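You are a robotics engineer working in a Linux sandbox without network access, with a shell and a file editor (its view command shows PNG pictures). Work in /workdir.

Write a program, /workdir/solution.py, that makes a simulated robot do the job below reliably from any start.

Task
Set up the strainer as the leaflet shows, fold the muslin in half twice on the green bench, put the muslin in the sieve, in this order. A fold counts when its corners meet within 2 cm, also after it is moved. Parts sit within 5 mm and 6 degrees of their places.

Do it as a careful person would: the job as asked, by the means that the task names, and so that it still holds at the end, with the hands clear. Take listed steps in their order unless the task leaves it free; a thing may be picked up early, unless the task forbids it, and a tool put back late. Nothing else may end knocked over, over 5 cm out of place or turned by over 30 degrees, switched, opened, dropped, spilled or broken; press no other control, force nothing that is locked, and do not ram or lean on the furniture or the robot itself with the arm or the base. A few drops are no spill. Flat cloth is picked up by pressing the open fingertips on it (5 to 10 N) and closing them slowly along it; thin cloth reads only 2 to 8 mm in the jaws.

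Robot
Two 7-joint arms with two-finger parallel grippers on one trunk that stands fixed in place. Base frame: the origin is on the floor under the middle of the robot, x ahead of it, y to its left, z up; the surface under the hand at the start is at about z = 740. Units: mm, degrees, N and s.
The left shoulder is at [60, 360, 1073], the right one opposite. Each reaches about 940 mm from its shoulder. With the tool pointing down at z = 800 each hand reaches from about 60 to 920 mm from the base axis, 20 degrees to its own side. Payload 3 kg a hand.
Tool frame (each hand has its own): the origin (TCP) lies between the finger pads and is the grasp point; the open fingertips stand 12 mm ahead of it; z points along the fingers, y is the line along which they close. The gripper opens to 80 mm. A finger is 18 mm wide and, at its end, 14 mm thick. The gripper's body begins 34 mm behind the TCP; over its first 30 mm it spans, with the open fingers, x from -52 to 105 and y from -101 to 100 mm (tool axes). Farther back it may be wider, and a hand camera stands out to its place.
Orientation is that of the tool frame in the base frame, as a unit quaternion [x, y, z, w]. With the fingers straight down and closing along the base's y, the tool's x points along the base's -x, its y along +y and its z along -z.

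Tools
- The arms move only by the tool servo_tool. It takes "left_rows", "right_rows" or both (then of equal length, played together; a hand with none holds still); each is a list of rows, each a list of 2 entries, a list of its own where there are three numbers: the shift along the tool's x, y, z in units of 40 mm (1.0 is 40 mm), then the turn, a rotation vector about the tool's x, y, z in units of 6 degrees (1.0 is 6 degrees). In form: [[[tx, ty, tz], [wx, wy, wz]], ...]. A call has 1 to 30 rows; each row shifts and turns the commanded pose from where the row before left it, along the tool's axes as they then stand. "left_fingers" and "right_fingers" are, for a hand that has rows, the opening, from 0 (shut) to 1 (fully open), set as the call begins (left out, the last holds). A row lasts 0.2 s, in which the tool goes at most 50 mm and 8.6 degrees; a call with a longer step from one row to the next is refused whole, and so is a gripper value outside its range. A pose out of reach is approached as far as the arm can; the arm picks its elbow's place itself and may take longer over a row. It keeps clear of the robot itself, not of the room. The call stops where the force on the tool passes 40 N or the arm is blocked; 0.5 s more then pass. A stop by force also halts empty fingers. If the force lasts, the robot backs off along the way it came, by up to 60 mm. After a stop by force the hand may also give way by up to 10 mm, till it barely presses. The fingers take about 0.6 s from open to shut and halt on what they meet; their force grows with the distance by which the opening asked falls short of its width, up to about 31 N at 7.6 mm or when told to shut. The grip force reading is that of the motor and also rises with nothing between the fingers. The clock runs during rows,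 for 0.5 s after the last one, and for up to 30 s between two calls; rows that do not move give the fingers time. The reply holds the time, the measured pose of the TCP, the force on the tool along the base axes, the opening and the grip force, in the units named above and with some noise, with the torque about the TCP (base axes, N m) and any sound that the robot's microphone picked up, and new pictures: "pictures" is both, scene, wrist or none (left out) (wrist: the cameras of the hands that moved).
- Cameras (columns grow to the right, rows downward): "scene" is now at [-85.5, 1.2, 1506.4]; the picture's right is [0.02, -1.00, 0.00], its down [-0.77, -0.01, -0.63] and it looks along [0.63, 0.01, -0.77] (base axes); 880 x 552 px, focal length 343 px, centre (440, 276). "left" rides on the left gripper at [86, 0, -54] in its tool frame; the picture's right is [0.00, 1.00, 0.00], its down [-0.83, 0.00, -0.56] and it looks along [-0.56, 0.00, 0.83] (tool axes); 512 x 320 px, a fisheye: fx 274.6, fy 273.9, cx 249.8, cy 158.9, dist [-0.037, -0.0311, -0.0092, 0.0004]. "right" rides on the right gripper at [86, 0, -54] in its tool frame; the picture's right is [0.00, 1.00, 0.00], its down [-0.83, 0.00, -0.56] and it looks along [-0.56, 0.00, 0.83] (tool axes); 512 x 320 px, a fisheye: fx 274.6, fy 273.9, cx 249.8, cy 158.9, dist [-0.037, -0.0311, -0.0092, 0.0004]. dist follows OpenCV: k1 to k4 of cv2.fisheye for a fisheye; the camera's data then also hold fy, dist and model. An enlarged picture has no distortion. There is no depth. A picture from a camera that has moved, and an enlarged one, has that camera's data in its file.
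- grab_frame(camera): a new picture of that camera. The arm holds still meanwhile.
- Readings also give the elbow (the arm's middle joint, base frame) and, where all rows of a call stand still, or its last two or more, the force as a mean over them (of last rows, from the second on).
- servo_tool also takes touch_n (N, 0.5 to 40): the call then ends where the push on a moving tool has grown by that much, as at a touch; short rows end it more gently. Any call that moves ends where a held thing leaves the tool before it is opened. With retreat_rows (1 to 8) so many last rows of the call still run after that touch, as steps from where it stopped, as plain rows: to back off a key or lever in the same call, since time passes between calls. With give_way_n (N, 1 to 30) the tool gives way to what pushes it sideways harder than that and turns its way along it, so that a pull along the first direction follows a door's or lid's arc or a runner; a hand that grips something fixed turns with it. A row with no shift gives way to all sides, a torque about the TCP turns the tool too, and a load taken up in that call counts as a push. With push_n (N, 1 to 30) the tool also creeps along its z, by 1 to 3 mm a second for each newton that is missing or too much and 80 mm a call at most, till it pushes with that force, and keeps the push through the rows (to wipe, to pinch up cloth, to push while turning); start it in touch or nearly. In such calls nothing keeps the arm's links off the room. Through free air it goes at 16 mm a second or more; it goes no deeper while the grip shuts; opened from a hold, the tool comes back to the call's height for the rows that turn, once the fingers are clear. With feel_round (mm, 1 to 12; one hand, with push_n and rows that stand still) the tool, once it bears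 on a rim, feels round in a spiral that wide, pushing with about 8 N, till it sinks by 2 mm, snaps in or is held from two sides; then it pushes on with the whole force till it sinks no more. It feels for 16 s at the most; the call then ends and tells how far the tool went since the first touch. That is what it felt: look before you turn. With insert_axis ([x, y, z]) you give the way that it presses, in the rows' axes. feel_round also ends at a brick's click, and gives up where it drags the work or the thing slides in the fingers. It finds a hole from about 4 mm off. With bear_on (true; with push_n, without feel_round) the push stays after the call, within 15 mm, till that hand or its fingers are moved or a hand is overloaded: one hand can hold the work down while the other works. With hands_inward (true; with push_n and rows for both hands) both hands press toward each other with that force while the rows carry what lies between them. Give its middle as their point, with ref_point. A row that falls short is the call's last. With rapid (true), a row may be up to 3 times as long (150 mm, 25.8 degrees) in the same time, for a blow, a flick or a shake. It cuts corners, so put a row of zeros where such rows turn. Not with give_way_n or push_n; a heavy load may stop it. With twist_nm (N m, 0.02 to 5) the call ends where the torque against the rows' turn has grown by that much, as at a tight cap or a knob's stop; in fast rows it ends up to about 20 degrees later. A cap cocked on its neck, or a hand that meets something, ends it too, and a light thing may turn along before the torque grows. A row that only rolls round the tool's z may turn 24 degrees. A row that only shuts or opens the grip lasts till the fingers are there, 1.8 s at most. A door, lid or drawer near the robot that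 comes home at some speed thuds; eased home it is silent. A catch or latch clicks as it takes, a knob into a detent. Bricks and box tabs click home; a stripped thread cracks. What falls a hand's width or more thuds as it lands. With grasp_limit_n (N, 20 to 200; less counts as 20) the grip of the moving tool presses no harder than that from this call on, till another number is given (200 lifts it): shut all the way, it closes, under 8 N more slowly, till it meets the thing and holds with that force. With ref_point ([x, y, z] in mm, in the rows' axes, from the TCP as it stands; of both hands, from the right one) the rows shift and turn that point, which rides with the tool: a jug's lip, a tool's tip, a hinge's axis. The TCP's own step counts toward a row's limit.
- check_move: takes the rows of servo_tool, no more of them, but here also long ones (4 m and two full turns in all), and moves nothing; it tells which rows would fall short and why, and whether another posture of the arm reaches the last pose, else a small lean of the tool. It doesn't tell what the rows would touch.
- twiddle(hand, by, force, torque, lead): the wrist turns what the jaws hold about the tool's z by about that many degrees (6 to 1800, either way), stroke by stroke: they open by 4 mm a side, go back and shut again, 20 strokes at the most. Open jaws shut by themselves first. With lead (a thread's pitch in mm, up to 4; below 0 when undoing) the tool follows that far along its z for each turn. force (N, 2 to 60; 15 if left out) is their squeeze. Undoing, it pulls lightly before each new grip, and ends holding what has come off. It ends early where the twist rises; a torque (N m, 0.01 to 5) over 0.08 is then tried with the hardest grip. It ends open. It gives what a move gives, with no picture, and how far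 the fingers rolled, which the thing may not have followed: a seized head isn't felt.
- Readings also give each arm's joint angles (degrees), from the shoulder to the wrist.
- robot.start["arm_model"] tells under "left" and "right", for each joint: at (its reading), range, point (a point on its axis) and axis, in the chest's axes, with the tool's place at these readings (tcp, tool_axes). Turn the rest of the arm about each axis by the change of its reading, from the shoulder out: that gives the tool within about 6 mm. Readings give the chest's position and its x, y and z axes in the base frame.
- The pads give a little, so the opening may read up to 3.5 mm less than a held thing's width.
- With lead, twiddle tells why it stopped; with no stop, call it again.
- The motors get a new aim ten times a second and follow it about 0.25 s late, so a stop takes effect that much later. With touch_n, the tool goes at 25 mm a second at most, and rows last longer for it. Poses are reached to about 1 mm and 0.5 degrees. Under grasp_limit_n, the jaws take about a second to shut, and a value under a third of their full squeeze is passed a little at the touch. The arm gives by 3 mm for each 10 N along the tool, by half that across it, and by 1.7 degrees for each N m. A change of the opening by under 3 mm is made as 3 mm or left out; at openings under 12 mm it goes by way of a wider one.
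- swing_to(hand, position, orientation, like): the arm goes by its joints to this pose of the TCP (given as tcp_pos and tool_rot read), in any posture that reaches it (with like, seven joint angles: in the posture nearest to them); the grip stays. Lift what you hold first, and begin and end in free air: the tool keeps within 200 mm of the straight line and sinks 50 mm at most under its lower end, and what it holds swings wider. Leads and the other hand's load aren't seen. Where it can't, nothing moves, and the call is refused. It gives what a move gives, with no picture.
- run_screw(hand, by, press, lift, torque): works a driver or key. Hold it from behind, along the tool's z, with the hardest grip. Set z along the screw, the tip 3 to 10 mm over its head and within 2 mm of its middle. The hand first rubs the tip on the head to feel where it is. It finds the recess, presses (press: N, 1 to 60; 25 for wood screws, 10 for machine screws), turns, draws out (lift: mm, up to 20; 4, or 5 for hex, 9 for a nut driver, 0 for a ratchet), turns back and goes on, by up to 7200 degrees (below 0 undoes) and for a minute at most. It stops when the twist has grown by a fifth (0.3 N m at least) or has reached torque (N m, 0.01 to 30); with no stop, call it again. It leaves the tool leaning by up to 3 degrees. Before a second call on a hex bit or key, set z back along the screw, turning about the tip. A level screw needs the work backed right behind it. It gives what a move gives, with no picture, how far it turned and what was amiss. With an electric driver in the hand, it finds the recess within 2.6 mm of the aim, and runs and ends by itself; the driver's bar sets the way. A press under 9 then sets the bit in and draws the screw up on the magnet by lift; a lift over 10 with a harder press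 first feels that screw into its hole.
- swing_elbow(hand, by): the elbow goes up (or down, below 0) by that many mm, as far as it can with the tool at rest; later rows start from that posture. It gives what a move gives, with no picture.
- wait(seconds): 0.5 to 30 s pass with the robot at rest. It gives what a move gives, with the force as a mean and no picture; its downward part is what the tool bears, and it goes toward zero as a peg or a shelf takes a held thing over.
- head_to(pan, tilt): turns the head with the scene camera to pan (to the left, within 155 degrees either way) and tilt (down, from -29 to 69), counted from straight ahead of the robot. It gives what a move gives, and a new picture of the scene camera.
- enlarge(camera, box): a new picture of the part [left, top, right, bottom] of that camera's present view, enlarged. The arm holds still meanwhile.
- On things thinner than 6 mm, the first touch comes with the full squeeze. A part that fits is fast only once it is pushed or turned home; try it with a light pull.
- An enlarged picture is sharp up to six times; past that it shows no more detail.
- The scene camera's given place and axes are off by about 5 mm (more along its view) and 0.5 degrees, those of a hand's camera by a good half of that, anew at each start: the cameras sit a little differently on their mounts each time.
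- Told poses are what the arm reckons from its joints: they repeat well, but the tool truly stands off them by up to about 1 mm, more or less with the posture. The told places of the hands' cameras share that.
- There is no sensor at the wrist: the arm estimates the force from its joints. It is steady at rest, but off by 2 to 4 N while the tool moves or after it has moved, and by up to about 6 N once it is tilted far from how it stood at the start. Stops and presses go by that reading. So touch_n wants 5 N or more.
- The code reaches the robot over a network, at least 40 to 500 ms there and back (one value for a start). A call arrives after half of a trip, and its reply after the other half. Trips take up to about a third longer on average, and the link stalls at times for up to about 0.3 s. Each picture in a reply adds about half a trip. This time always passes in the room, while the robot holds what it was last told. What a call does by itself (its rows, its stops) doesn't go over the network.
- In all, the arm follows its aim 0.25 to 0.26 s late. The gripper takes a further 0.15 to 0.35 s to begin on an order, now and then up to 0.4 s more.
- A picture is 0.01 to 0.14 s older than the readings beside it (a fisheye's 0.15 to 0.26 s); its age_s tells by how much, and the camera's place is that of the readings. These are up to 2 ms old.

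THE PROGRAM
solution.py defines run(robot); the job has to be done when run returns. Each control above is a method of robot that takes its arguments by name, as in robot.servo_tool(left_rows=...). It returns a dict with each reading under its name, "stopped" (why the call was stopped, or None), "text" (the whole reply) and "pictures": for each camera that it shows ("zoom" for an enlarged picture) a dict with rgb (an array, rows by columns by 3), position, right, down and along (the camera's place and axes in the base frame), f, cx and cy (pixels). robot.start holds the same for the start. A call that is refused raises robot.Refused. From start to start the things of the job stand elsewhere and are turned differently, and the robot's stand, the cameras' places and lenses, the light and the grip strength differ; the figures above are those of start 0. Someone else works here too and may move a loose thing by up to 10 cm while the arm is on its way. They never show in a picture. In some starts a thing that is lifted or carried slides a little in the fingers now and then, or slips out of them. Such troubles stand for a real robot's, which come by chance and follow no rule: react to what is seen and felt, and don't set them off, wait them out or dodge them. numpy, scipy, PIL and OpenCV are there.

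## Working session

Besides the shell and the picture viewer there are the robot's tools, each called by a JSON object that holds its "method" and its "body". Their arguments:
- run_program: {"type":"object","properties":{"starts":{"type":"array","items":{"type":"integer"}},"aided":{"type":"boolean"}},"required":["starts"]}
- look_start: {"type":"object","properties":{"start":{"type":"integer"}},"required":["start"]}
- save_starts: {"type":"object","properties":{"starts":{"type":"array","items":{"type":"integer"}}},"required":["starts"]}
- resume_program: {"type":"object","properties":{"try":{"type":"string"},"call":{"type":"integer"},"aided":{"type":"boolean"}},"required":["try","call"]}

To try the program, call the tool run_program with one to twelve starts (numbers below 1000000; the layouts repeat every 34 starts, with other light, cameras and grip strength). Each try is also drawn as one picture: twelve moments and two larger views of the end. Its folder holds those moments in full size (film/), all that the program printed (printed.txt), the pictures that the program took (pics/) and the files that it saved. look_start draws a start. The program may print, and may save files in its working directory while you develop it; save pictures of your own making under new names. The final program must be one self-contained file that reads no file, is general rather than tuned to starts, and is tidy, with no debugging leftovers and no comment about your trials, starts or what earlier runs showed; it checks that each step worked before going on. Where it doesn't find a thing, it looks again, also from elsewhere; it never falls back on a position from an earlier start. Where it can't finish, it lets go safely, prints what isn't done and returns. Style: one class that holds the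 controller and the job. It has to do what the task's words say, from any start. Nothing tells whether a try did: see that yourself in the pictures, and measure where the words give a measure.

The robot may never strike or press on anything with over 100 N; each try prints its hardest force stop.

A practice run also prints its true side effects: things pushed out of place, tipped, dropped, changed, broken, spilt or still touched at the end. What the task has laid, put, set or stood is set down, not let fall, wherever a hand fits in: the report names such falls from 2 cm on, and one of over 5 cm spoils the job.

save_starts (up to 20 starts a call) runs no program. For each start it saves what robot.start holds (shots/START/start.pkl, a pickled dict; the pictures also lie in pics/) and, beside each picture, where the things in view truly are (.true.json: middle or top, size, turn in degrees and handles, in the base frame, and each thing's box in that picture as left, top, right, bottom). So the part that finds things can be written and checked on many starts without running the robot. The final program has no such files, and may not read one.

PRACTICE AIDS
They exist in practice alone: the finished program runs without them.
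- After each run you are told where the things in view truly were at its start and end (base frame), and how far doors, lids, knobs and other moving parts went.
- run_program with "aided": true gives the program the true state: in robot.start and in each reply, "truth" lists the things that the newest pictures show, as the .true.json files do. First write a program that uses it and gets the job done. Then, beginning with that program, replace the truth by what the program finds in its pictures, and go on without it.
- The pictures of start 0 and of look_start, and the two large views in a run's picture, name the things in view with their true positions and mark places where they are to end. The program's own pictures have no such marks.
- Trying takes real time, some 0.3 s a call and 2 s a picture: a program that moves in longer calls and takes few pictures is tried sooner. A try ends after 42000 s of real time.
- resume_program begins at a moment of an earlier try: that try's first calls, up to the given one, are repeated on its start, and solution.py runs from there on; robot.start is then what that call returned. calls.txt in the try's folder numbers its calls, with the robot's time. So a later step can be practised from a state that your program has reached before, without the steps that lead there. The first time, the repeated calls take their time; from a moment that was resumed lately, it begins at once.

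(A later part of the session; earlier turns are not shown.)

View /workdir/view/a.png

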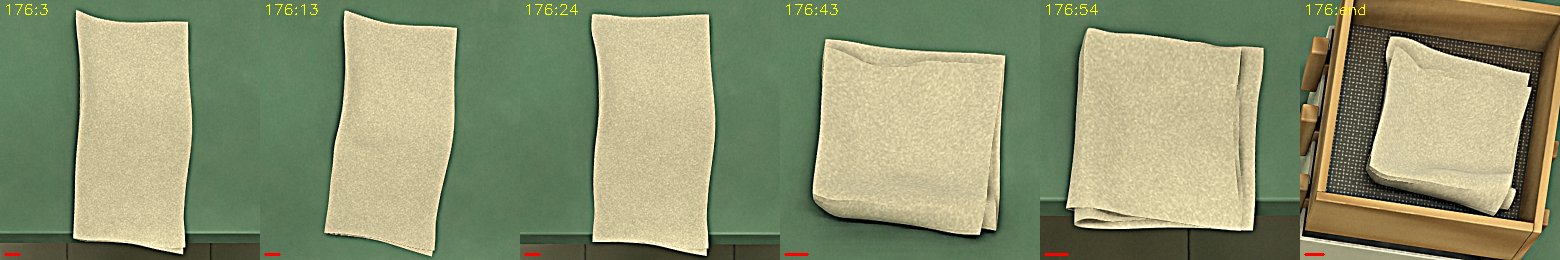

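```bash
cd /workdir && ls src dev && wc -l src/* && cat src/10_head.py src/15_cloth_vision.py
```

```text
dev:
b.sh
base.py
calls.py
col.py
e1.py
e10.py
e11.py
e12.py
e13.py
e14.py
e15.py
e16.py
e17.py
e18.py
e2.py
e3.py
e4.py
e5.py
e6.py
e7.py
e8.py
e9.py
ed.py
embed.py
full.py
ht.py
kin.py
last.py
lg.sh
lint.py
list.py
mk.sh
mont.py
off.py
pk.py
r1.py
r2.py
r3.py
r4.py
r5.py
r6.py
r7.py
r8.py
r9.py
rs.py
sheet.py
src_bak1
src_bak2
st.py
t1.py
t2.py
t3.py
t4.py
t5.py
t6.py
t7.py
t8.py
tops.py
wrap.py

src:
10_head.py
15_cloth_vision.py
20_room.py
30_strainer.py
40_muslin.py
90_job.py
  417 src/10_head.py
   46 src/15_cloth_vision.py
  526 src/20_room.py
  293 src/30_strainer.py
  258 src/40_muslin.py
   73 src/90_job.py
 1613 total
"""Set up the strainer, fold the muslin in half twice and lay it in the sieve.

Lengths are in mm and angles in degrees; poses are 4 x 4 matrices in the base frame.
"""
from contextlib import suppress
from functools import partial
from itertools import chain, cycle, islice, product

import cv2
import numpy as np
from scipy import ndimage
from scipy.spatial.transform import Rotation

HANDS = ("left", "right")
SIDE = {"left": 1, "right": -1}
BENCH = 740.0
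AHEAD, LEFT, UP = np.eye(3)
TIP = 12.0                       # from the TCP to the fingertips
STILL = [[0, 0, 0], [0, 0, 0]]

# Colours, and their tints (log R/G, log B/G) counted from the tint of the bench.
GREEN, CREAM, WOOD, OTHER, UNSEEN = range(5)
TINTS = np.float32([[0, 0], [0.30, 0.06], [0.27, 0.2], [0.47, -0.17], [-0.3, 0.5]])
TINT_COLOURS = np.uint8([GREEN, CREAM, CREAM, WOOD, OTHER])

NOTCHES = (-75.0, 0.0, 75.0)
RIM = 75.0                       # height of the tub
BAR = 18.0                       # width and height of a bearer's bar
BLOCK = 38.0                     # height of its end blocks
BEVEL = 0.35                     # wooden edges are rounded
NOTCH_FLOOR = 65.0
SIEVE_WALL = 113.5               # from the sieve's middle to the middle of a wall
MESH = 4.0                       # from the sieve's foot to its mesh
CLOTH = 323.0                    # side of the muslin
OPEN, STRIP, PACKET = (CLOTH, CLOTH), (CLOTH, CLOTH / 2), (CLOTH / 2, CLOTH / 2)
OVERHANG = 22.0                  # by which it is laid over the bench's edge to be gripped
CORNER_GRIP = 30.0               # from the folded muslin's corners to where it is carried
HANG = 37.0                      # roll of the hand at which it then hangs flat
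SQUARE = np.array([[-1, 1, 0], [-1, -1, 0], [1, -1, 0], [1, 1, 0]]) / 2


# ---------------------------------------------------------------- geometry

def unit(vector):
    vector = np.asarray(vector, float)
    return vector / np.maximum(np.linalg.norm(vector, axis=-1, keepdims=True), 1e-9)


def heading(angle):
    return np.array([np.cos(np.radians(angle)), np.sin(np.radians(angle)), 0.0])


def bearing(vector):
    return np.degrees(np.arctan2(vector[1], vector[0]))


def wrap(angle, period=360):
    return (angle + period / 2) % period - period / 2


def level(point, z=BENCH):
    return np.array([point[0], point[1], z], float)


def span(a, b):
    """Distance between two points as seen from above."""
    return float(np.hypot(a[0] - b[0], a[1] - b[1]))


def turn(vector):
    return Rotation.from_rotvec(vector, degrees=True).as_matrix()


def turn_vector(matrix):
    return Rotation.from_matrix(matrix[:3, :3]).as_rotvec(degrees=True)


def frame(position, axes=np.eye(3)):
    pose = np.eye(4)
    pose[:3, :3], pose[:3, 3] = axes, position
    return pose


def shifted(pose, by):
    return frame(pose[:3, 3] + by, pose[:3, :3])


def at_height(pose, z):
    return frame(level(pose[:3, 3], z), pose[:3, :3])


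def place(pose, points):
    return np.asarray(points, float) @ pose[:3, :3].T + pose[:3, 3]


def relative(base, pose):
    return np.linalg.inv(base) @ pose


def between(a, b, share):
    axes = a[:3, :3] @ turn(turn_vector(relative(a, b)) * share)
    return frame(a[:3, 3] + (b[:3, 3] - a[:3, 3]) * share, axes)


def rows_through(poses):
    return [[(change[:3, 3] / 40).tolist(), (turn_vector(change) / 6).tolist()]
            for change in map(relative, poses, poses[1:])]


def tool_pose(position, yaw=0.0, lean=(0, 0, 0)):
    """Fingers down, camera behind the heading yaw, wrist tipped toward lean by its length."""
    return frame(position, turn(np.cross(UP, lean)) @ turn(UP * yaw) @ np.diag([-1.0, 1, -1]))


def tool_yaw(pose):
    return bearing(np.cross(pose[:3, 1], UP) - pose[:3, 0])


def shoulder(hand):
    return np.array([60.0, 360.0 * SIDE[hand], 1073.0])


def first_hits(origin, rays, boxes):
    """Distance along each ray to each box, infinite where it misses."""
    with np.errstate(divide="ignore", invalid="ignore"):
        ends = (boxes - origin) / rays[:, None, None]
    enter, leave = ends.min(2).max(2), ends.max(2).min(2)
    return np.where((enter < leave) & (enter > 0), enter, np.inf)


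# ---------------------------------------------------------------- shapes of the parts

def corners_of(boxes):
    """Boxes given as (x0, x1, y0, y1, z0, z1), as pairs of a low and a high corner."""
    return np.sort(np.reshape(np.array(boxes, float), (-1, 3, 2))).transpose(0, 2, 1)


def solid(name, colour, boxes, lining=()):
    """A union of boxes with points along its convex edges; a pale lining only hides things."""
    tones = np.array([colour] * len(boxes) + [CREAM] * len(lining))
    boxes = corners_of(boxes)
    edges = []
    for box, axis, i, j in product(boxes, range(3), (0, 1), (0, 1)):
        u, v = (axis + 1) % 3, (axis + 2) % 3
        count = int(np.ptp(box[:, axis]) / 7) + 3
        for share in (np.arange(count) + 0.5) / count:
            point = box[0] + share * (box[1] - box[0])
            point[u], point[v] = box[i, u], box[j, v]
            edges.append((point, np.eye(3)[u] * (2 * i - 1), np.eye(3)[v] * (2 * j - 1)))
    edges = np.array(edges)
    for a, b in ((1, 1), (1, -1), (-1, 1)):
        probe = (edges[:, 0] + 0.2 * (a * edges[:, 1] + b * edges[:, 2]))[:, None]
        edges = edges[~((probe >= boxes[:, 0]) & (probe <= boxes[:, 1])).all(2).any(1)]
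    if colour == WOOD:
        edges[:, 0] -= BEVEL * (edges[:, 1] + edges[:, 2])
    return {"name": name, "colour": colour, "boxes": np.vstack([boxes, corners_of(lining)]),
            "tones": tones, "edges": edges, "rest": BENCH - boxes[:, 0, 2].min(),
            "period": 180 if name == "bearer" else 90}


def tub_shape(half=120.0, wall=4.0, notch=20.0):
    cuts = [-half] + [y + s * notch / 2 for y in NOTCHES for s in (-1, 1)] + [half]
    boxes = [(-half, half, -half, half, 0, wall)]
    for s in (-1, 1):
        across = (s * (half - wall), s * half)
        boxes += [(-half, half, *across, 0, RIM), (*across, -half, half, 0, NOTCH_FLOOR)]
        boxes += [(*across, a, b, NOTCH_FLOOR, RIM) for a, b in zip(cuts[::2], cuts[1::2])]
    return solid("tub", CREAM, boxes)


def bearer_shape(wide, high, half=139.5):
    bar = (-BAR / 2, BAR / 2)
    blocks = [(s * (half - BAR), s * half, -wide / 2, wide / 2, -high / 2, high / 2) for s in (-1, 1)]
    return solid("bearer", WOOD, [(BAR - half, half - BAR, *bar, *bar)] + blocks)


def sieve_shape(half=118.0, wall=9.0, height=36.0):
    boxes = []
    for s in (-1, 1):
        across = (s * (half - wall), s * half)
        boxes += [(-half, half, *across, 0, height), (*across, -half, half, 0, height)]
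    return solid("sieve", WOOD, boxes, [(wall - half, half - wall, wall - half, half - wall, 0, MESH)])


def hand_shape(opening):
    """What the fingers hide from their own camera."""
    boxes = []
    for s in (-1, 1):
        boxes += [(-12, 12, s * (opening / 2 - 1), s * (opening / 2 + 22), -40, TIP + 3),
                  (-18, 18, s * (opening / 2 + 5), s * (opening / 2 + 60), -60, -5)]
    return {"boxes": corners_of(boxes), "tones": np.full(len(boxes), OTHER)}


# The origin lies in the middle of the foot; that of a bearer in the middle of its bar.
TUB, SIEVE = tub_shape(), sieve_shape()
BEARER, TOPPLED = bearer_shape(BAR, BLOCK), bearer_shape(BLOCK, BAR)

# How far a pose may be off (shift, turn): resting flat, free, in the jaws, on a camera's mount.
FLAT = np.array([30, 30, 0.05, 0.01, 0.01, 10.0])
FREE = np.array([30, 30, 15, 6, 6, 10.0])
HELD = np.array([20, 0.7, 8, 1.5, 6, 0.4])
MOUNT = {"scene": np.array([5, 5, 9, 0.5, 0.5, 0.5]),
         "left": np.array([3, 3, 5, 0.3, 0.3, 0.3]),
         "right": np.array([3, 3, 5, 0.3, 0.3, 0.3])}


def part(shape, pose, freedom=FLAT):
    return {"shape": shape, "pose": pose, "freedom": freedom, "match": 0.0}


# ---------------------------------------------------------------- pictures

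def camera_pose(view):
    return view["told"] @ frame(view["mount"][:3], turn(view["mount"][3:]))


def project(view, points):
    """Pixel columns and rows of base-frame points; -1 for those out of sight."""
    x, y, z = np.moveaxis(place(np.linalg.inv(camera_pose(view)), points), -1, 0)
    radius = np.hypot(x, y) + 1e-9
    angle = np.arctan2(radius, z)
    if view.get("dist") is None:
        scale, seen = 1 / np.maximum(z, 1e-3), z > 0
    else:
        scale = angle * np.polyval([*view["dist"][::-1], 1], angle ** 2) / radius
        seen = angle < 0.95
    return (np.where(seen, view["cx"] + view["f"] * scale * x, -1),
            np.where(seen, view["cy"] + view.get("fy", view["f"]) * scale * y, -1))


def colours_at(view, points):
    column, row = project(view, points)
    return ndimage.map_coordinates(view["colours"], [row, column], order=0, cval=UNSEEN)


def rgb_at(view, points):
    column, row = project(view, points)
    return cv2.remap(view["smooth"], np.float32(column), np.float32(row), cv2.INTER_LINEAR)


def ground_grid(low, high, cell, z=BENCH):
    """Points of a level rectangle: the first index runs along x, the second along y."""
    x, y = np.mgrid[low[0]:high[0]:cell, low[1]:high[1]:cell]
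    return np.dstack([x, y, np.full(x.shape, z)])


def cast(view, points, things):
    """Distance from the camera to the first of the things toward each point, and its colour."""
    eye = camera_pose(view)[:3, 3]
    rays = unit(points - eye)
    depth, colour = np.full(len(rays), np.inf), np.full(len(rays), GREEN)
    for thing in things:
        pose = thing["pose"]
        hits = first_hits(place(np.linalg.inv(pose), eye), rays @ pose[:3, :3],
                          thing["shape"]["boxes"])
        colour = np.where(hits.min(1) < depth, thing["shape"]["tones"][hits.argmin(1)], colour)
        depth = np.minimum(depth, hits.min(1))
    return depth, colour


def outline(view, thing, things):
    """Points where the thing should stand out from another colour, normals, size of a pixel."""
    pose, shape = thing["pose"], thing["shape"]
    points = place(pose, shape["edges"][:, 0])
    a, b = (shape["edges"][:, i] @ pose[:3, :3].T for i in (1, 2))
    sight = points - camera_pose(view)[:3, 3]
    normals = unit(np.cross(np.cross(a, b), sight))
    normals *= np.sign((normals * (a + b)).sum(1))[:, None]
    keep = ((a * sight).sum(1) * (b * sight).sum(1) < 0) & (colours_at(view, points) != UNSEEN)
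    points, normals, distance = points[keep], normals[keep], np.linalg.norm(sight[keep], axis=1)
    pixel = distance / view["f"]
    depth, behind = cast(view, points + (2.2 * pixel[:, None] + 0.7) * normals, things + view["hand"])
    keep = (depth > distance) & (behind != shape["colour"]) & (behind != OTHER)
    return points[keep], normals[keep], pixel[keep]


def filled(view, thing, others):
    """The share of the thing's visible surface that shows its colour."""
    edges = thing["shape"]["edges"]
    points = place(thing["pose"], edges[:, 0] - 4 * (edges[:, 1] + edges[:, 2]))
    in_front = cast(view, points, others)[0] > np.linalg.norm(points - camera_pose(view)[:3, 3], axis=1)
    colours = colours_at(view, points)[in_front]
    return ((colours == thing["shape"]["colour"]).sum() + 5) / ((colours != UNSEEN).sum() + 5)


def find_edges(view, colour, points, normals, reach):
    """How far along each normal the colour ends, and where it does end within the reach."""
    steps = np.linspace(-1.25, 1.25, 41)
    probes = points[:, None] + normals[:, None] * (reach[:, None] * steps)[..., None]
    colours = colours_at(view, probes)
    inside = (colours == colour) * 1.0 - ((colours != colour) & (colours != UNSEEN))
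    total = np.cumsum(inside, 1)
    change = (2 * total[:, 4:-4] - total[:, :-8] - total[:, 8:]) / 8
    best = np.argmax(change - 0.2 * np.abs(steps[4:-4]), 1)
    slope = (np.diff(rgb_at(view, probes), axis=1) ** 2).sum(2) ** 1.5 + 1e-6
    slope *= np.abs(np.arange(40) - 4 - best[:, None]) <= 7
    offset = slope @ (steps[1:] + steps[:-1]) / 2 / slope.sum(1) * reach
    return offset, change.max(1) > 0.7


def leverage(pose, points, normals):
    """How far the points go along their normals as the pose shifts and turns in its own axes."""
    moments = np.radians(np.cross(points - pose[:3, 3], normals))
    return np.hstack([normals @ pose[:3, :3], moments @ pose[:3, :3]])


def fit(views, movers, others=(), reaches=(16, 10, 6, 3, 3), cameras=()):
    """Move the parts, and the cameras named, till their outlines agree with the views.

    Each part's match becomes the share of the sighted points of its outline that were in place.
    """
    mounts = {view["camera"]: view["mount"] for view in views if view["camera"] in cameras}
    slack = np.concatenate([m["freedom"] for m in movers] + [MOUNT[name] for name in mounts])
    moved = np.concatenate([np.zeros(6 * len(movers)), *mounts.values()])
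    for reach in reaches:
        rows, offsets, noises = [np.zeros((0, len(slack)))], [[]], [[]]
        for index, thing in enumerate(movers):
            matched = [np.zeros(4)]
            for view in views:
                points, normals, pixel = outline(view, thing, [*movers, *others])
                if not len(points):
                    continue
                offset, found = find_edges(view, thing["shape"]["colour"], points, normals,
                                           np.maximum(reach, 4 * pixel))
                matched.append(found & (np.abs(offset) < np.maximum(2, 1.5 * pixel)))
                row = np.zeros((len(points), len(slack) // 6, 6))
                row[:, index] = leverage(thing["pose"], points, normals)
                if view["camera"] in mounts:
                    column = len(movers) + list(mounts).index(view["camera"])
                    row[:, column] = -leverage(camera_pose(view), points, normals)
                rows.append(row.reshape(len(points), -1)[found])
                offsets.append(offset[found])
                noises.append(np.hypot(0.2, 0.5 * pixel[found]))
            thing.update(match=np.concatenate(matched).mean(), sighted=sum(map(len, matched)))
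        rows, offsets, noises = np.vstack(rows), np.concatenate(offsets), np.concatenate(noises)
        step = np.zeros(len(slack))
        for scale in (reach, reach / 2, reach / 4, reach / 6, reach / 6):
            misfit = (offsets - rows @ step) / np.maximum(scale, 1.5 * noises)
            weighted = rows.T / (1 + misfit ** 2) / (3 * noises) ** 2
            step = np.linalg.solve(weighted @ rows + np.diag(slack ** -2.0),
                                   weighted @ offsets - moved / slack ** 2)
        moved += step
        steps = step.reshape(-1, 6)
        for thing, change in zip(movers, steps):
            thing["pose"] = thing["pose"] @ frame(change[:3], turn(change[3:]))
        for mount, change in zip(mounts.values(), steps[len(movers):]):
            mount += change


def likely_poses(view, shape, colours, area, known, count):
    """The poses on the bench at which the part's footprint is best filled by these colours."""
    cell = 4.0
    grid = ground_grid(*area, cell, shape["rest"])
    boxes = shape["boxes"][shape["tones"] == shape["colour"]]
    bottom, top = boxes[:, 0, 2].min(), BAR / 2 if shape is BEARER else boxes[:, 1, 2].max()
    mask = np.ones(grid.shape[:2], bool)
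    for height in (bottom + 8, top - 4):
        mask &= np.isin(colours_at(view, grid + UP * height), colours)
        mask[mask] = cast(view, grid[mask] + UP * height, known)[1] != shape["colour"]
    patch = ground_grid((-200, -200), (201, 201), cell, 0)[..., None, :]
    yaws = np.arange(0, shape["period"], 3)
    scores = []
    for yaw in yaws:
        local = (patch @ turn(UP * yaw))[..., :2]
        gap = np.maximum(boxes[:, 0, :2] - local, local - boxes[:, 1, :2]).max(-1).min(-1)
        core, band = gap <= 0, (gap > 8) & (gap < 22)
        scores.append(cv2.filter2D(np.float32(mask), -1, core / core.sum() - 0.7 * band / band.sum(),
                                   borderType=cv2.BORDER_CONSTANT))
    best, which = np.max(scores, 0), np.argmax(scores, 0)
    poses = []
    while len(poses) < count and best.max() > 0.3:
        spot = np.unravel_index(best.argmax(), best.shape)
        poses.append(frame(grid[spot], turn(UP * yaws[which[spot]])))
        local = np.abs(place(np.linalg.inv(poses[-1]), grid)[..., :2])
        best[(local < 1.5 * boxes[:, 1, :2].max(0) + 8).all(2)] = 0
    return poses


def stray_wood(views, spot, known, cell=5.0):
    """Clouds of points near a spot at which all views show wood that the known parts do not explain."""
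    grid = level(spot) + np.moveaxis(np.mgrid[-320:320:cell, -320:320:cell, 4:230:cell], 0, -1)
    kept = sum(colours_at(view, grid) == WOOD for view in views) >= 3
    points = grid[kept]
    votes = np.zeros(len(points))
    for view in views:
        depth, tone = cast(view, points, known + view["hand"])
        colours = colours_at(view, points)
        in_sight = (depth > np.linalg.norm(points - camera_pose(view)[:3, 3], axis=1)) & (colours != UNSEEN)
        votes += in_sight * np.where(colours == WOOD, tone != WOOD, -len(views))
    kept[kept] = votes >= 2
    pieces = ndimage.label(ndimage.binary_dilation(kept, iterations=3))[0][kept]
    clouds = [grid[kept][pieces == piece] for piece in np.unique(pieces)]
    return sorted((cloud for cloud in clouds if np.linalg.norm(np.ptp(cloud, axis=0)) > 150), key=len)[::-1]


def free_poses(shape, cloud):
    """Poses of a wooden part that are worth trying on a cloud of points."""
    axes = np.linalg.svd(cloud - cloud.mean(0), full_matrices=False)[2]
    if shape is SIEVE:
        normal = axes[2] * np.copysign(1, axes[2, 2])
        trials = [np.transpose([axes[0], np.cross(normal, axes[0]), normal]) @ turn(UP * yaw) for yaw in range(0, 90, 3)]
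        trials = [min(trials, key=lambda trial: np.ptp(np.percentile(cloud @ trial, [2, 98], axis=0), axis=0).sum())]
    else:
        across = unit(np.cross(UP, axes[0]))
        trials = [np.transpose([axes[0], across, np.cross(axes[0], across)]) @ turn(AHEAD * roll)
                  for roll in range(0, 180, 45)]
    for trial in trials:
        ends = np.percentile(cloud @ trial, [1, 99], axis=0)
        ends -= [shape["boxes"][:, 0].min(0), shape["boxes"][:, 1].max(0)]
        for offset in product(*[pair if np.ptp(pair) > 20 else [pair.mean()] for pair in ends.T]):
            yield frame(trial @ offset, trial)


def right_way_up(bearer):
    """The same bearer as a standing or a toppled one, whichever has its z axis most nearly up."""
    return max((dict(bearer, shape=shape, pose=bearer["pose"] @ frame(0, turn(AHEAD * 90 * k)))
                for k, shape in enumerate([BEARER, TOPPLED] * 2)), key=lambda option: option["pose"][2, 2])


def cloth_region(view, grid, allowed, seed, front=0.0):
    """The cells joined to the seed that look like it.

    Paper and plastic are bluer than muslin; the floor before the bench's front is darker.
    """
    logs = np.log(cv2.GaussianBlur(rgb_at(view, grid), (0, 0), 0.8) + 4)
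    blueness = logs[..., 2] - logs[..., 0]
    near = np.linalg.norm(grid - grid[seed], axis=2) < 50
    pale = allowed & (colours_at(view, grid) != GREEN)
    pale &= (grid[..., 0] > front) | (logs[..., 0] > np.median(logs[near & pale, 0]) - 0.3)
    paper = ndimage.binary_opening(pale & (blueness > np.median(blueness[near & pale]) + 0.05), iterations=3)
    pieces, _ = ndimage.label(ndimage.binary_opening(pale & ~paper, iterations=2))
    return ndimage.binary_fill_holes((pieces == pieces[seed]) & (pieces > 0))


def four_corners(points):
    """The largest quadrilateral among the points: near left, near right, far right, far left."""
    hull = points[cv2.convexHull(np.float32(points[:, :2]), returnPoints=False)[:, 0]]
    chords = hull[None] - hull[:, None]
    areas = np.cross(chords[:, :, None], chords[:, None])[..., 2]
    i, j = np.unravel_index(np.ptp(areas, axis=2).argmax(), areas.shape[:2])
    corners = hull[[i, areas[i, j].argmin(), j, areas[i, j].argmax()]]
    return max((np.roll(corners, k, 0) for k in range(4)), key=lambda corners: (corners * SQUARE).sum())


def sticking_out(points, corners):
    """How far the points reach beyond the quadrilateral."""
    outward = np.cross(unit(np.roll(corners, -1, 0) - corners), UP)
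    return ((points[:, None] - corners) * outward).sum(2).max()


def oblong(middle, size, yaw=0.0):
    return place(frame(level(middle), turn(UP * yaw)), SQUARE * [*size, 0])


def yaw_of(corners, size=(1, 1)):
    """The turn of the oblong of this size that fits the corners best."""
    model = SQUARE * [*size, 0]
    return bearing([(model * corners).sum(), np.cross(model, corners)[:, 2].sum()])


def misshape(corners, size):
    """How far the corners lie from those of an oblong of this size."""
    return np.linalg.norm(corners - oblong(corners.mean(0), size, yaw_of(corners, size)), axis=1).max()
```

```bash
cd /workdir && cat src/20_room.py
```

```text
# ---------------------------------------------------------------- room for the hands

MAP_LOW, MAP_HIGH, MAP_CELL = (0, -1100), (1300, 1100), 4.0
TALL = BENCH + 270               # what is not recognised counts as high as the leaflet
REACH = 788.0                    # from the shoulder to the wrist
WRIST_RANGE = 150.0
PARKED = {hand: tool_pose([300, 640 * SIDE[hand], 1120], -20 * SIDE[hand]) for hand in HANDS}
PARKED_JOINTS = [-49, -33, 0, 144, 0, 69, -69]


def lattice(xs, ys, zs, pitch=12):
    axes = [np.linspace(a, b, int(np.ceil(abs(b - a) / pitch)) + 1) for a, b in (xs, ys, zs)]
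    return np.array(list(product(*axes)))


# The undersides of the gripper's body, its camera and the wrist, in the tool's frame.
BODY = np.vstack([lattice((-52, 52), (-101, 101), (-34, -34)),
                  lattice((52, 108), (-28, 28), (-34, -34)),
                  lattice((-85, 85), (-85, 85), (-140, -140), 24)])


def fingertips(opening):
    return np.vstack([lattice((-9, 9), (s * opening / 2, s * (opening / 2 + 14)), (TIP, TIP), 7)
                      for s in (-1, 1)])


def underside(shape):
    low, high = shape["boxes"][:, 0].min(0), shape["boxes"][:, 1].max(0)
    return lattice((low[0], high[0]), (low[1], high[1]), (low[2], low[2]))


def map_cells(points):
    cells = np.round((points[..., :2] - MAP_LOW) / MAP_CELL).astype(int)
    last = (np.subtract(MAP_HIGH, MAP_LOW) / MAP_CELL).astype(int) - 1
    return tuple(np.moveaxis(np.clip(cells, 0, last), -1, 0))


def headroom(heights, points):
    """The least height of the points over what lies under them."""
    return (points[:, 2] - heights[map_cells(points)]).min()


def wrist_turn(hand, pose):
    """About how far the last joint stands from the middle of its range."""
    return wrap(tool_yaw(pose) - bearing(pose[:3, 3] - shoulder(hand)) + 45 * SIDE[hand])


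def wrist(pose):
    return place(pose, [0, 0, -200])


def stretch_of(hand, pose):
    return np.linalg.norm(wrist(pose) - shoulder(hand))


def crowding(hand, pose):
    """By how much the wrist is nearer to the shoulder than the elbow can fold."""
    drop = shoulder(hand)[2] - wrist(pose)[2]
    return 88 + np.sqrt(max(232 ** 2 - drop ** 2, 0)) - span(wrist(pose), shoulder(hand))


def in_reach(hand, pose, reach=REACH):
    return (crowding(hand, pose) <= 0 and stretch_of(hand, pose) <= reach
            and span(wrist(pose), shoulder(hand) * [1, -1, 1]) > 235
            and abs(wrist_turn(hand, pose)) < WRIST_RANGE)


def leaned_in(hand, pose, most=25.0, reach=REACH - 25):
    """The pose with the wrist tipped toward the shoulder, or away, as far as the reach calls for."""
    lean = np.clip(np.array([stretch_of(hand, pose) - reach, crowding(hand, pose) + 5]) / 3.3, 0, most)
    toward = unit(level(shoulder(hand) - pose[:3, 3], 0))
    return frame(pose[:3, 3], turn(np.cross(UP, toward) * (lean[0] - lean[1])) @ pose[:3, :3])


def sweep(hand, start, goal, bow=0, pace=150):
    """Poses from start to goal, turning the way that the wrist allows, bowed toward the robot."""
    azimuths = [bearing(pose[:3, 3] - shoulder(hand)) for pose in (start, goal)]
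    yaw = wrist_turn(hand, goal) - wrist_turn(hand, start) + azimuths[1] - azimuths[0]
    unturned = frame(goal[:3, 3], turn(-UP * yaw) @ goal[:3, :3])
    length = max(np.linalg.norm(goal[:3, 3] - start[:3, 3]) + 2 * abs(bow), 4.6 * abs(yaw))
    poses = []
    for share in np.linspace(0, 1, int(length / pace) + 2):
        pose, bulge = between(start, unturned, share), np.sin(np.pi * share)
        pose = frame(pose[:3, 3] - bow * bulge * AHEAD, turn(UP * yaw * share) @ pose[:3, :3])
        outward = unit(level(pose[:3, 3] - shoulder(hand), 0))
        poses.append(shifted(pose, outward * np.clip(350 - stretch_of(hand, pose), 0, 160 * bulge)))
    return poses


def symmetries(shape):
    return [frame(0, turn(UP * yaw)) for yaw in range(0, 360, shape["period"])]


def off_by(thing, pose):
    """How far the ends of a part lie from where they would at this pose."""
    marks = np.array([(120, 0, 0), (-120, 0, 0), (0, 120, 0), (0, -120, 0)])[:len(symmetries(thing["shape"]))]
    return min(np.linalg.norm(place(relative(pose, thing["pose"] @ same), marks) - marks, axis=1).max()
               for same in symmetries(thing["shape"]))


def lies_under(thing, other):
    edges = thing["shape"]["edges"]
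    points = place(relative(other["pose"], thing["pose"]), edges[:, 0] - 2 * (edges[:, 1] + edges[:, 2]))
    return np.isfinite(first_hits(points[:, None, None], other["pose"][2:3, :3], other["shape"]["boxes"])).any()


def grips_of(shape):
    """Ways to grip a part, the best first: the tool in the part's frame as it comes and as it holds.

    Jaws that come rolled, to keep clear of something, turn the part square to them as they shut.
    Only grips marked exact are good for fitting the part.
    """
    if shape is SIEVE:
        spots = [((x, y, 21), abs(x) / 15, x == 0) for x in (0, 50, -50) for y in (SIEVE_WALL, -SIEVE_WALL)]
        rolls = [(0, 0)]
    else:
        spots = [((-x, 0, 0), abs(x - 62) / 40, x in (62, 75) and shape is BEARER)
                 for x in (62, 75, 30, 0, 100, -40, -80)]
        spots += [((x, 0, 14 if shape is BEARER else 0), 4, False) for x in (-130, 130)]
        rolls = [(0, 0), (0, 4), (12, 4), (-12, 4), (18, 4), (-18, 4), (24, 6), (-24, 6)]
        if shape is TOPPLED:
            rolls = [(0, 6), (12, 10), (-12, 10)]
    grips = []
    for (spot, cost, exact), (roll, rise) in product(spots, rolls):
        back = frame([0, 0, -rise])
        grips.append({"come": tool_pose(spot, 0, (0, roll, 0)) @ back, "hold": tool_pose(spot) @ back,
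                      "cost": cost + abs(roll) / 8 + rise / 8, "exact": exact, "roll": roll})
    return sorted(grips, key=lambda grip: grip["cost"])


def tipping(side):
    """The tool's poses, in a toppled bearer's frame, that stand it up by the wing of an end block."""
    pivot = frame([0, -side * BLOCK / 2, -BAR / 2])
    grip = relative(pivot, tool_pose([130.5, side * 17.2, -1.5], 90 * side, 42 * side * LEFT) @ frame([0, 0, -TIP]))
    return [pivot @ frame(0, turn(AHEAD * side * angle)) @ grip for angle in range(0, 81, 5)]


for _shape, _width, _play in ((BEARER, BAR, 4.8), (TOPPLED, BAR, 0), (SIEVE, 9.0, 3.8)):
    _shape.update(width=_width, play=_play, grips=grips_of(_shape), underside=underside(_shape))


# ---------------------------------------------------------------- handling cloth

def tip_pose(point, height, yaw, lean=(0, 0, 0)):
    """A tool pose given by the place of the fingertips and their height over the bench."""
    return tool_pose(level(point, BENCH + height), yaw, lean) @ frame([0, 0, -TIP])


def hand_pair(back, middle, height, yaw=0.0, lean=0.0):
    """Both hands back to back at the ends of a crease, the left one toward the heading yaw.

    They lean back and to the left as given, the left one more where its reach calls for it.
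    """
    arm = heading(yaw) * (CLOTH / 2 - 21)
    far = [tip_pose(middle + arm, height, yaw - 180, (-back, lean + more, 0)) for more in range(30)]
    return {"left": next((pose for pose in far if stretch_of("left", pose) < REACH - 3), far[-1]),
            "right": tip_pose(middle - arm, height, yaw, (-back, lean, 0))}


def in_step(stations):
    return {hand: [station[hand] for station in stations] for hand in stations[0]}


def scoop_pose(spot, ahead, height, tilt, opening=0.0):
    """Jaws tipped toward the robot, given by the tip of the nearer pad as counted from a spot."""
    return tip_pose(spot + ahead * AHEAD, height, 90, -tilt * AHEAD) @ frame([0, -opening / 2, 0])


def hanging_pose(point, height, yaw, share, side, lean):
    """The hand on the packet's corner, from lying square to yaw (share 0) to hanging (share 1)."""
    yaw += side * share * HANG
    return tip_pose(point, height, yaw, share * HANG * heading(yaw) + lean)


def laying_arc(top, bottom):
    """Shares of the way and heights by which hanging cloth is laid down trailing."""
    angles = np.linspace(0, np.pi / 2, 10)
    return list(zip(0.75 * np.sin(angles) + angles / (2 * np.pi), bottom + (top - bottom) * np.cos(angles)))


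class StrainerJob:
    """The controller of both arms and the job that it does with them."""

    def __init__(self, robot):
        self.robot = robot
        self.mishaps = (RuntimeError, ValueError, IndexError, robot.Refused)
        self.readings = dict(robot.start)
        self.mounts = {camera: np.zeros(6) for camera in MOUNT}
        self.bench_tints = {}
        self.overview = None
        self.area = None
        self.front = None
        self.tub = self.sieve = None
        self.bearers = []
        self.cloth_map = self.tall_map = None
        self.cloth = None
        self.pulls = chain([(0, 1)], cycle([(3, 1), (0, 2)]))
        self.open_side = -90.0
        self.load = None
        self.grips_tried = []

    # ------------------------------------------------------------ moving

    def pose(self, hand):
        axes = Rotation.from_quat(self.readings[hand + "_tool_rot"]).as_matrix()
        return frame(self.readings[hand + "_tcp_pos"], axes)

    def opening(self, hand):
        return self.readings[hand + "_opening"]

    def servo(self, **arguments):
        """One call of the arms. Tells whether it ended at a touch; any other stop is an error."""
        reply = self.robot.servo_tool(**arguments)
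        self.readings.update(reply)
        touched = "touch_n" in arguments and "asked" in (reply["stopped"] or "")
        if reply["stopped"] and not touched:
            raise RuntimeError(reply["stopped"])
        return touched

    def move(self, paths, step=49, opening=None, settle=0, **options):
        """Lead the hands, in step, through their poses by at most step mm a row."""
        paths = {hand: [self.pose(hand), *np.reshape(path, (-1, 4, 4))]
                 for hand, path in paths.items()}
        rows = {hand: [] for hand in paths}
        for leg in range(1, max(map(len, paths.values()))):
            ends = {hand: (path + [path[-1]] * leg)[leg - 1:leg + 1] for hand, path in paths.items()}
            count = int(max(max(np.linalg.norm(b[:3, 3] - a[:3, 3]) / step,
                                np.linalg.norm(turn_vector(relative(a, b))) / 8.4)
                            for a, b in ends.values())) + 1
            for hand, (a, b) in ends.items():
                rows[hand] += [between(a, b, (i + 1) / count) for i in range(count)]
        rows = {hand: rows_through([paths[hand][0], *poses] + poses[-1:] * settle)
                for hand, poses in rows.items()}
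        for first in range(0, max(map(len, rows.values())), 30):
            arguments = {hand + "_rows": rows[hand][first:first + 30] for hand in rows}
            if opening is not None and first == 0:
                arguments.update({hand + "_fingers": opening / 80 for hand in rows})
            if self.servo(**arguments, **options):
                return True
        if any(span(path[-1][:3, 3], self.pose(hand)[:3, 3]) > 12 for hand, path in paths.items()):
            raise RuntimeError("an arm fell short of its goal")
        return False

    def set_fingers(self, hands, opening, rows=4, **options):
        for hand in hands:
            options.update({hand + "_rows": [STILL] * rows, hand + "_fingers": opening / 80})
        self.servo(**options)

    def shift(self, hands, by, **options):
        return self.move({hand: shifted(self.pose(hand), by) for hand in hands}, **options)

    def route(self, hand, goal, heights, load=(), margin=40):
        """Poses that take a hand and the points of its load over everything, the lowest way."""
        points = np.vstack([BODY, fingertips(self.opening(hand)), np.reshape(load, (-1, 3))])
        routes = []
        for bow in (0, -70, 70, 140, 210) if len(load) else (0,):
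            poses = sweep(hand, self.pose(hand), goal, bow, 32 if len(load) else 37)
            if bow > 0 and min(pose[0, 3] for pose in poses) < min(self.area[0, 0] + 70, poses[0][0, 3]):
                continue
            levels = [pose[2, 3] + max(margin - headroom(heights, place(pose, points)), 0)
                      for pose in poses]
            levels = ndimage.maximum_filter1d(levels, 3)
            apart = np.abs(np.arange(len(poses)) - np.arange(len(poses))[:, None])
            levels = (levels - 30 * apart).max(1)
            routes.append((levels.max() + abs(bow) / 7, list(map(at_height, poses, levels))))
        return min(routes, key=lambda route: route[0])[1] + [goal]

    def travel(self, goals, **options):
        heights = self.heights(24)
        goals = {hand: goal for hand, goal in goals.items()
                 if not np.allclose(place(goal, BODY), place(self.pose(hand), BODY), atol=3)
                 or options}
        if goals:
            self.move({hand: self.route(hand, goal, heights) for hand, goal in goals.items()},
                      **options)

    def can_follow(self, hand, poses):
        """Whether the arm could go through these poses from where it is."""
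        poses = [self.pose(hand), *poses]
        path = poses[:1] + [pose for a, b in zip(poses, poses[1:]) for pose in sweep(hand, a, b, 0, 220)[1:]]
        return "every row" in self.robot.check_move(**{hand + "_rows": rows_through(path)[:30]})["text"]

    def park(self, hands=HANDS):
        """Take the arms, elbows included, out of the way and out of the head's view."""
        self.travel({hand: PARKED[hand] for hand in hands})
        for hand in hands:
            if np.abs(np.subtract(self.readings[hand + "_joint angles"], PARKED_JOINTS)).max() > 25:
                self.readings.update(self.robot.swing_to(
                    hand=hand, position=PARKED[hand][:3, 3].tolist(), like=PARKED_JOINTS,
                    orientation=Rotation.from_matrix(PARKED[hand][:3, :3]).as_quat().tolist()))

    def joint_places(self, hand):
        model = self.robot.start["arm_model"][hand]
        pose = frame(self.readings["chest position"], np.transpose(self.readings["chest axes"]))
        places = []
        for point, axis, zero, angle in zip(model["point"], model["axis"], model["at"],
                                            self.readings[hand + "_joint angles"]):
            places.append(place(pose, point))
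            pose = pose @ frame(point, turn(unit(axis) * (angle - zero))) @ frame(np.negative(point))
        return places

    # ------------------------------------------------------------ looking

    def arms_mask(self, view):
        """The pixels of the head's view that the arms may cover."""
        mask = np.zeros(view["colours"].shape, np.uint8)
        ball = unit(list(product((-1, 0, 1), repeat=3)))
        eye = camera_pose(view)
        for hand in HANDS:
            tool = self.pose(hand)
            joints = [level(shoulder(hand)), *self.joint_places(hand), place(tool, [0, 0, -240])]
            clouds = [np.vstack([a + 115 * ball, b + 115 * ball]) for a, b in zip(joints, joints[1:])]
            for cloud in clouds + [place(tool, np.vstack([BODY, fingertips(80)]))]:
                cloud = cloud[(cloud - eye[:3, 3]) @ eye[:3, 2] > 20]
                if len(cloud):
                    cv2.fillConvexPoly(mask, cv2.convexHull(np.int32(project(view, cloud)).T.copy()), 1)
        return mask > 0

    def view_of(self, camera, picture):
        """A picture with its camera's place and the colour of each pixel."""
        smooth = cv2.GaussianBlur(np.float32(picture["rgb"]), (0, 0), 0.7)
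        logs = np.log(smooth + 4)
        tint = logs[..., ::2] - logs[..., 1:2]
        green = (tint.sum(2) < -0.35) & (tint[..., 0] < -0.1) & (tint[..., 1] < -0.05)
        if green.mean() > 0.02:
            self.bench_tints[camera] = np.median(tint[green], 0)
        if camera not in self.bench_tints:
            raise RuntimeError("the green bench is not in view")
        tint -= self.bench_tints[camera]
        colours = TINT_COLOURS[((TINTS ** 2).sum(1) - 2 * tint @ TINTS.T).argmin(2)]
        colours[smooth.max(2) < 14] = UNSEEN
        axes = Rotation.from_matrix(np.transpose([picture[k] for k in ("right", "down", "along")]))
        view = dict(picture, camera=camera, mount=self.mounts[camera], hand=[], smooth=smooth,
                    told=frame(picture["position"], axes.as_matrix()), colours=colours)
        if camera in HANDS:
            view["hand"] = [part(hand_shape(self.opening(camera)), self.pose(camera))]
        else:
            colours[self.arms_mask(view) & ndimage.binary_opening(colours == CREAM, iterations=2)] = UNSEEN
        return view

    def look(self, camera):
        return self.view_of(camera, self.robot.grab_frame(camera=camera)["pictures"][camera])

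    def zoom(self, low, high):
        """The head's enlarged view of a rectangle of the bench and what stands on it."""
        corners = list(product(*zip(low[:2], high[:2]), (BENCH, BENCH + 90)))
        columns, rows = project(self.overview, corners)
        height, width = self.overview["colours"].shape
        box = np.clip([columns.min(), rows.min(), columns.max(), rows.max()], 0, [width, height] * 2)
        reply = self.robot.enlarge(camera="scene", box=box.astype(int).tolist())
        return self.view_of("scene", reply["pictures"]["zoom"])

    def zoom_on(self, point, radius):
        return self.zoom(point - radius, point + radius)

    def things(self, *without):
        return [thing for thing in (self.tub, self.sieve, *self.bearers)
                if thing is not None and not any(thing is other for other in without)]

    def heights(self, margin, *without, cloth=True):
        """A map of the top of everything, each thing widened by the margin."""
        heights = np.full(self.tall_map.shape, BENCH, np.float32)
        if cloth:
            heights[self.cloth_map] += 30
        heights[self.tall_map] = TALL
        for hand in HANDS:
            cv2.circle(heights, np.int32(map_cells(shoulder(hand))[::-1]), int(100 / MAP_CELL), TALL, -1)
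        for thing in self.things(*without):
            for box in thing["shape"]["boxes"]:
                corners = place(thing["pose"], list(product(*box.T)))
                layer = np.zeros_like(heights)
                cv2.fillConvexPoly(layer, cv2.convexHull(np.int32(map_cells(corners)[::-1]).T.copy()),
                                   corners[:, 2].max())
                heights = np.maximum(heights, layer)
        size = 2 * round(margin / MAP_CELL) + 1
        return cv2.dilate(heights, cv2.getStructuringElement(cv2.MORPH_ELLIPSE, (size, size)))

    def find_bench(self):
        grid = ground_grid(MAP_LOW, MAP_HIGH, MAP_CELL)
        green = ndimage.binary_opening(colours_at(self.overview, grid) == GREEN, iterations=4)
        pieces, _ = ndimage.label(green)
        points = grid[green & (np.bincount(pieces.ravel())[pieces] > 0.15 * green.sum())]
        if not len(points):
            raise RuntimeError("the green bench is not in view")
        self.area = np.percentile(points[:, :2], [0.5, 99.5], axis=0)

    def search(self, view, shape, count):
        """Up to count wooden parts of this shape that stand on the bench and are not known yet."""
        found = [part(shape, pose) for pose in likely_poses(view, shape, [WOOD], self.area, self.things(), count + 2)]
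        for thing in found:
            fit([view], [thing], self.things())
        found.sort(key=lambda thing: -thing["match"])
        return [thing for thing in found[:count] if thing["match"] > 0.55]

    def find_tub(self, view):
        """Search the bench for the tub with whatever has been seated on it."""
        riders = [thing for thing in self.things() if "seat" in thing]
        options = [part(TUB, pose) for pose in
                   likely_poses(view, TUB, [CREAM, WOOD] if self.tub else [CREAM], self.area, [], 3)]
        for option in options:
            if self.tub:
                option["pose"] = max((option["pose"] @ same for same in symmetries(TUB)),
                                     key=lambda pose: pose[:3, 0] @ self.tub["pose"][:3, 0])
            for reaches in ((24, 16, 10), (6, 3, 3)):
                fit([view], [option], [part(rider["shape"], option["pose"] @ rider["seat"]) for rider in riders], reaches)
        options = [option for option in options if option["match"] > 0.5]
        if not options:
            raise RuntimeError("the tub is not to be seen")
        self.tub = max(options, key=lambda option: option["match"])
        if not riders:
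            self.face_notches([view])

    def face_notches(self, views):
        """Of the tub's two pairs of walls, settle on the one that shows the notches."""
        options = [part(TUB, self.tub["pose"] @ frame(0, turn(UP * yaw))) for yaw in (0, 90)]
        for option in options:
            fit(views, [option], reaches=(3, 3))
        self.tub.update(max(options, key=lambda option: option["match"]))

    def track(self, view, thing):
        """Tells whether a part is still about where it was; keeps the finer pose if it has not moved."""
        before, marks = thing["pose"], thing["shape"]["edges"][:, 0]
        fit([view], [thing], self.things(thing), reaches=(8, 4, 3))
        if thing["match"] < 0.55 or np.abs(place(before, marks) - place(thing["pose"], marks)).max() < 3:
            thing["pose"] = before
        return thing["match"] >= 0.55

    def still_there(self, view, thing):
        if "seat" not in thing:
            return "lost" not in thing and self.track(view, thing)
        thing["pose"] = self.tub["pose"] @ thing["seat"]
        return filled(view, thing, self.things(thing)) > 0.7

    def missing(self):
        return [SIEVE] * (self.sieve is None) + [BEARER] * (len(NOTCHES) - len(self.bearers))

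    def survey(self):
        """Check where everything is, with the arms out of the head's view."""
        self.park()
        view = self.zoom(*self.area)
        if not self.track(view, self.tub):
            self.find_tub(view)
        gone = [thing for thing in self.things(self.tub) if not self.still_there(view, thing)]
        left = self.things(self.tub, *gone)
        self.sieve = next((thing for thing in left if thing["shape"] is SIEVE), None)
        self.bearers = [thing for thing in left if thing["shape"] is not SIEVE]
        if self.missing():
            self.hunt(view, [thing["pose"][:3, 3] for thing in gone])
        self.map_the_rest(view)

    def hunt(self, view, spots):
        """Look from all round for the missing parts, which may lie any way: at these spots, then all over."""
        front = self.area[0, 0]
        for x, y, _ in spots + [(front + 190, y, 0) for y in (-480, -200, 80, 360)]:
            spot = level((np.clip(x, front + 100, 800), y), BENCH + 60)
            views = [view] + self.look_round({"left" if y > 0 else "right": spot})
            for shape in self.missing():
                self.make_out(views, spot, shape)
            if not self.missing():
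                return
        raise RuntimeError(f"a {self.missing()[0]['name']} is nowhere to be seen")

    def make_out(self, views, spot, shape):
        options = [part(shape, pose, FREE) for cloud in stray_wood(views, spot, self.things())[:3]
                   for pose in free_poses(shape, cloud)]
        for option in options:
            fit(views, [option], self.things(), reaches=(20, 12, 6))
        options = sorted(options, key=lambda option: -option["match"])[:4]
        for option in options:
            fit(views, [option], self.things(), reaches=(10, 6, 3, 3))
        best = dict(max(options, key=lambda option: option["match"], default={"match": 0}), freedom=FLAT)
        if best["match"] < 0.6:
            return
        if shape is SIEVE:
            self.sieve = best
        else:
            best = right_way_up(best)
            self.bearers.append(best)
        resting = frame(level(best["pose"][:3, 3], best["shape"]["rest"]), turn(UP * bearing(best["pose"][:3, 0])))
        if off_by(best, resting) < 3.5 and best["pose"][2, 2] > 0.98:
            best["pose"] = resting
            fit(views, [best], self.things(best), reaches=(3, 3))

    def map_the_rest(self, view):
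        """Split what covers the bench besides the parts into the muslin and things to keep off."""
        grid = ground_grid(MAP_LOW, MAP_HIGH, MAP_CELL)
        colours = colours_at(view, grid)
        rest = ((grid[..., :2] > self.area[0] + 10) & (grid[..., :2] < self.area[1] - 10)).all(2)
        rest &= (colours != GREEN) & (colours != UNSEEN)
        rest[rest] = np.isinf(cast(view, grid[rest], self.things())[0])
        rest = ndimage.binary_opening(rest, iterations=3)
        pale = rest & (colours == CREAM)
        depth = ndimage.distance_transform_edt(pale) * MAP_CELL
        self.cloth_map = np.zeros_like(rest)
        if depth.max() > 28:
            seed = tuple(np.argwhere(depth > 28)[0])
            self.cloth_map = cloth_region(view, grid, rest, seed)
        if (grid[self.cloth_map, 0] > self.area[1, 0] - 30).any():
            self.cloth_map[:] = False
        self.tall_map = ndimage.binary_opening(rest & ~self.cloth_map, iterations=7)

    def look_round(self, spots):
        """Views from three sides of the spot that is given for each hand."""
        views = []
        for turned in (55, -45, -145):
            yaws = {hand: bearing(spot - shoulder(hand)) + turned * SIDE[hand] for hand, spot in spots.items()}
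            self.travel({hand: leaned_in(hand, tool_pose(spots[hand] - 70 * heading(yaw) + UP * 210, yaw))
                         for hand, yaw in yaws.items()}, opening=80, settle=2)
            views += [self.look(hand) for hand in spots]
        return views

    def calibrate(self, view):
        """Learn how the cameras sit on their mounts from views of the same parts from all round."""
        others = [self.sieve] if self.sieve else self.bearers
        spots = [place(thing["pose"], UP * thing["shape"]["boxes"][:, 1, 2].max()) for thing in (self.tub, *others)]
        spots.sort(key=lambda spot: spot[1])
        if spots[-1][1] - spots[0][1] < 350:
            raise RuntimeError("too few parts of the strainer are to be seen")
        views = [view] + self.look_round({"left": spots[-1], "right": spots[0]})
        fit(views, self.things(), reaches=(30, 30, 20, 12), cameras=["scene"])
        self.face_notches(views)
        fit(views, self.things(), reaches=(10, 6, 4, 3, 3), cameras=MOUNT)
        self.find_bench()
        self.map_the_rest(view)
```

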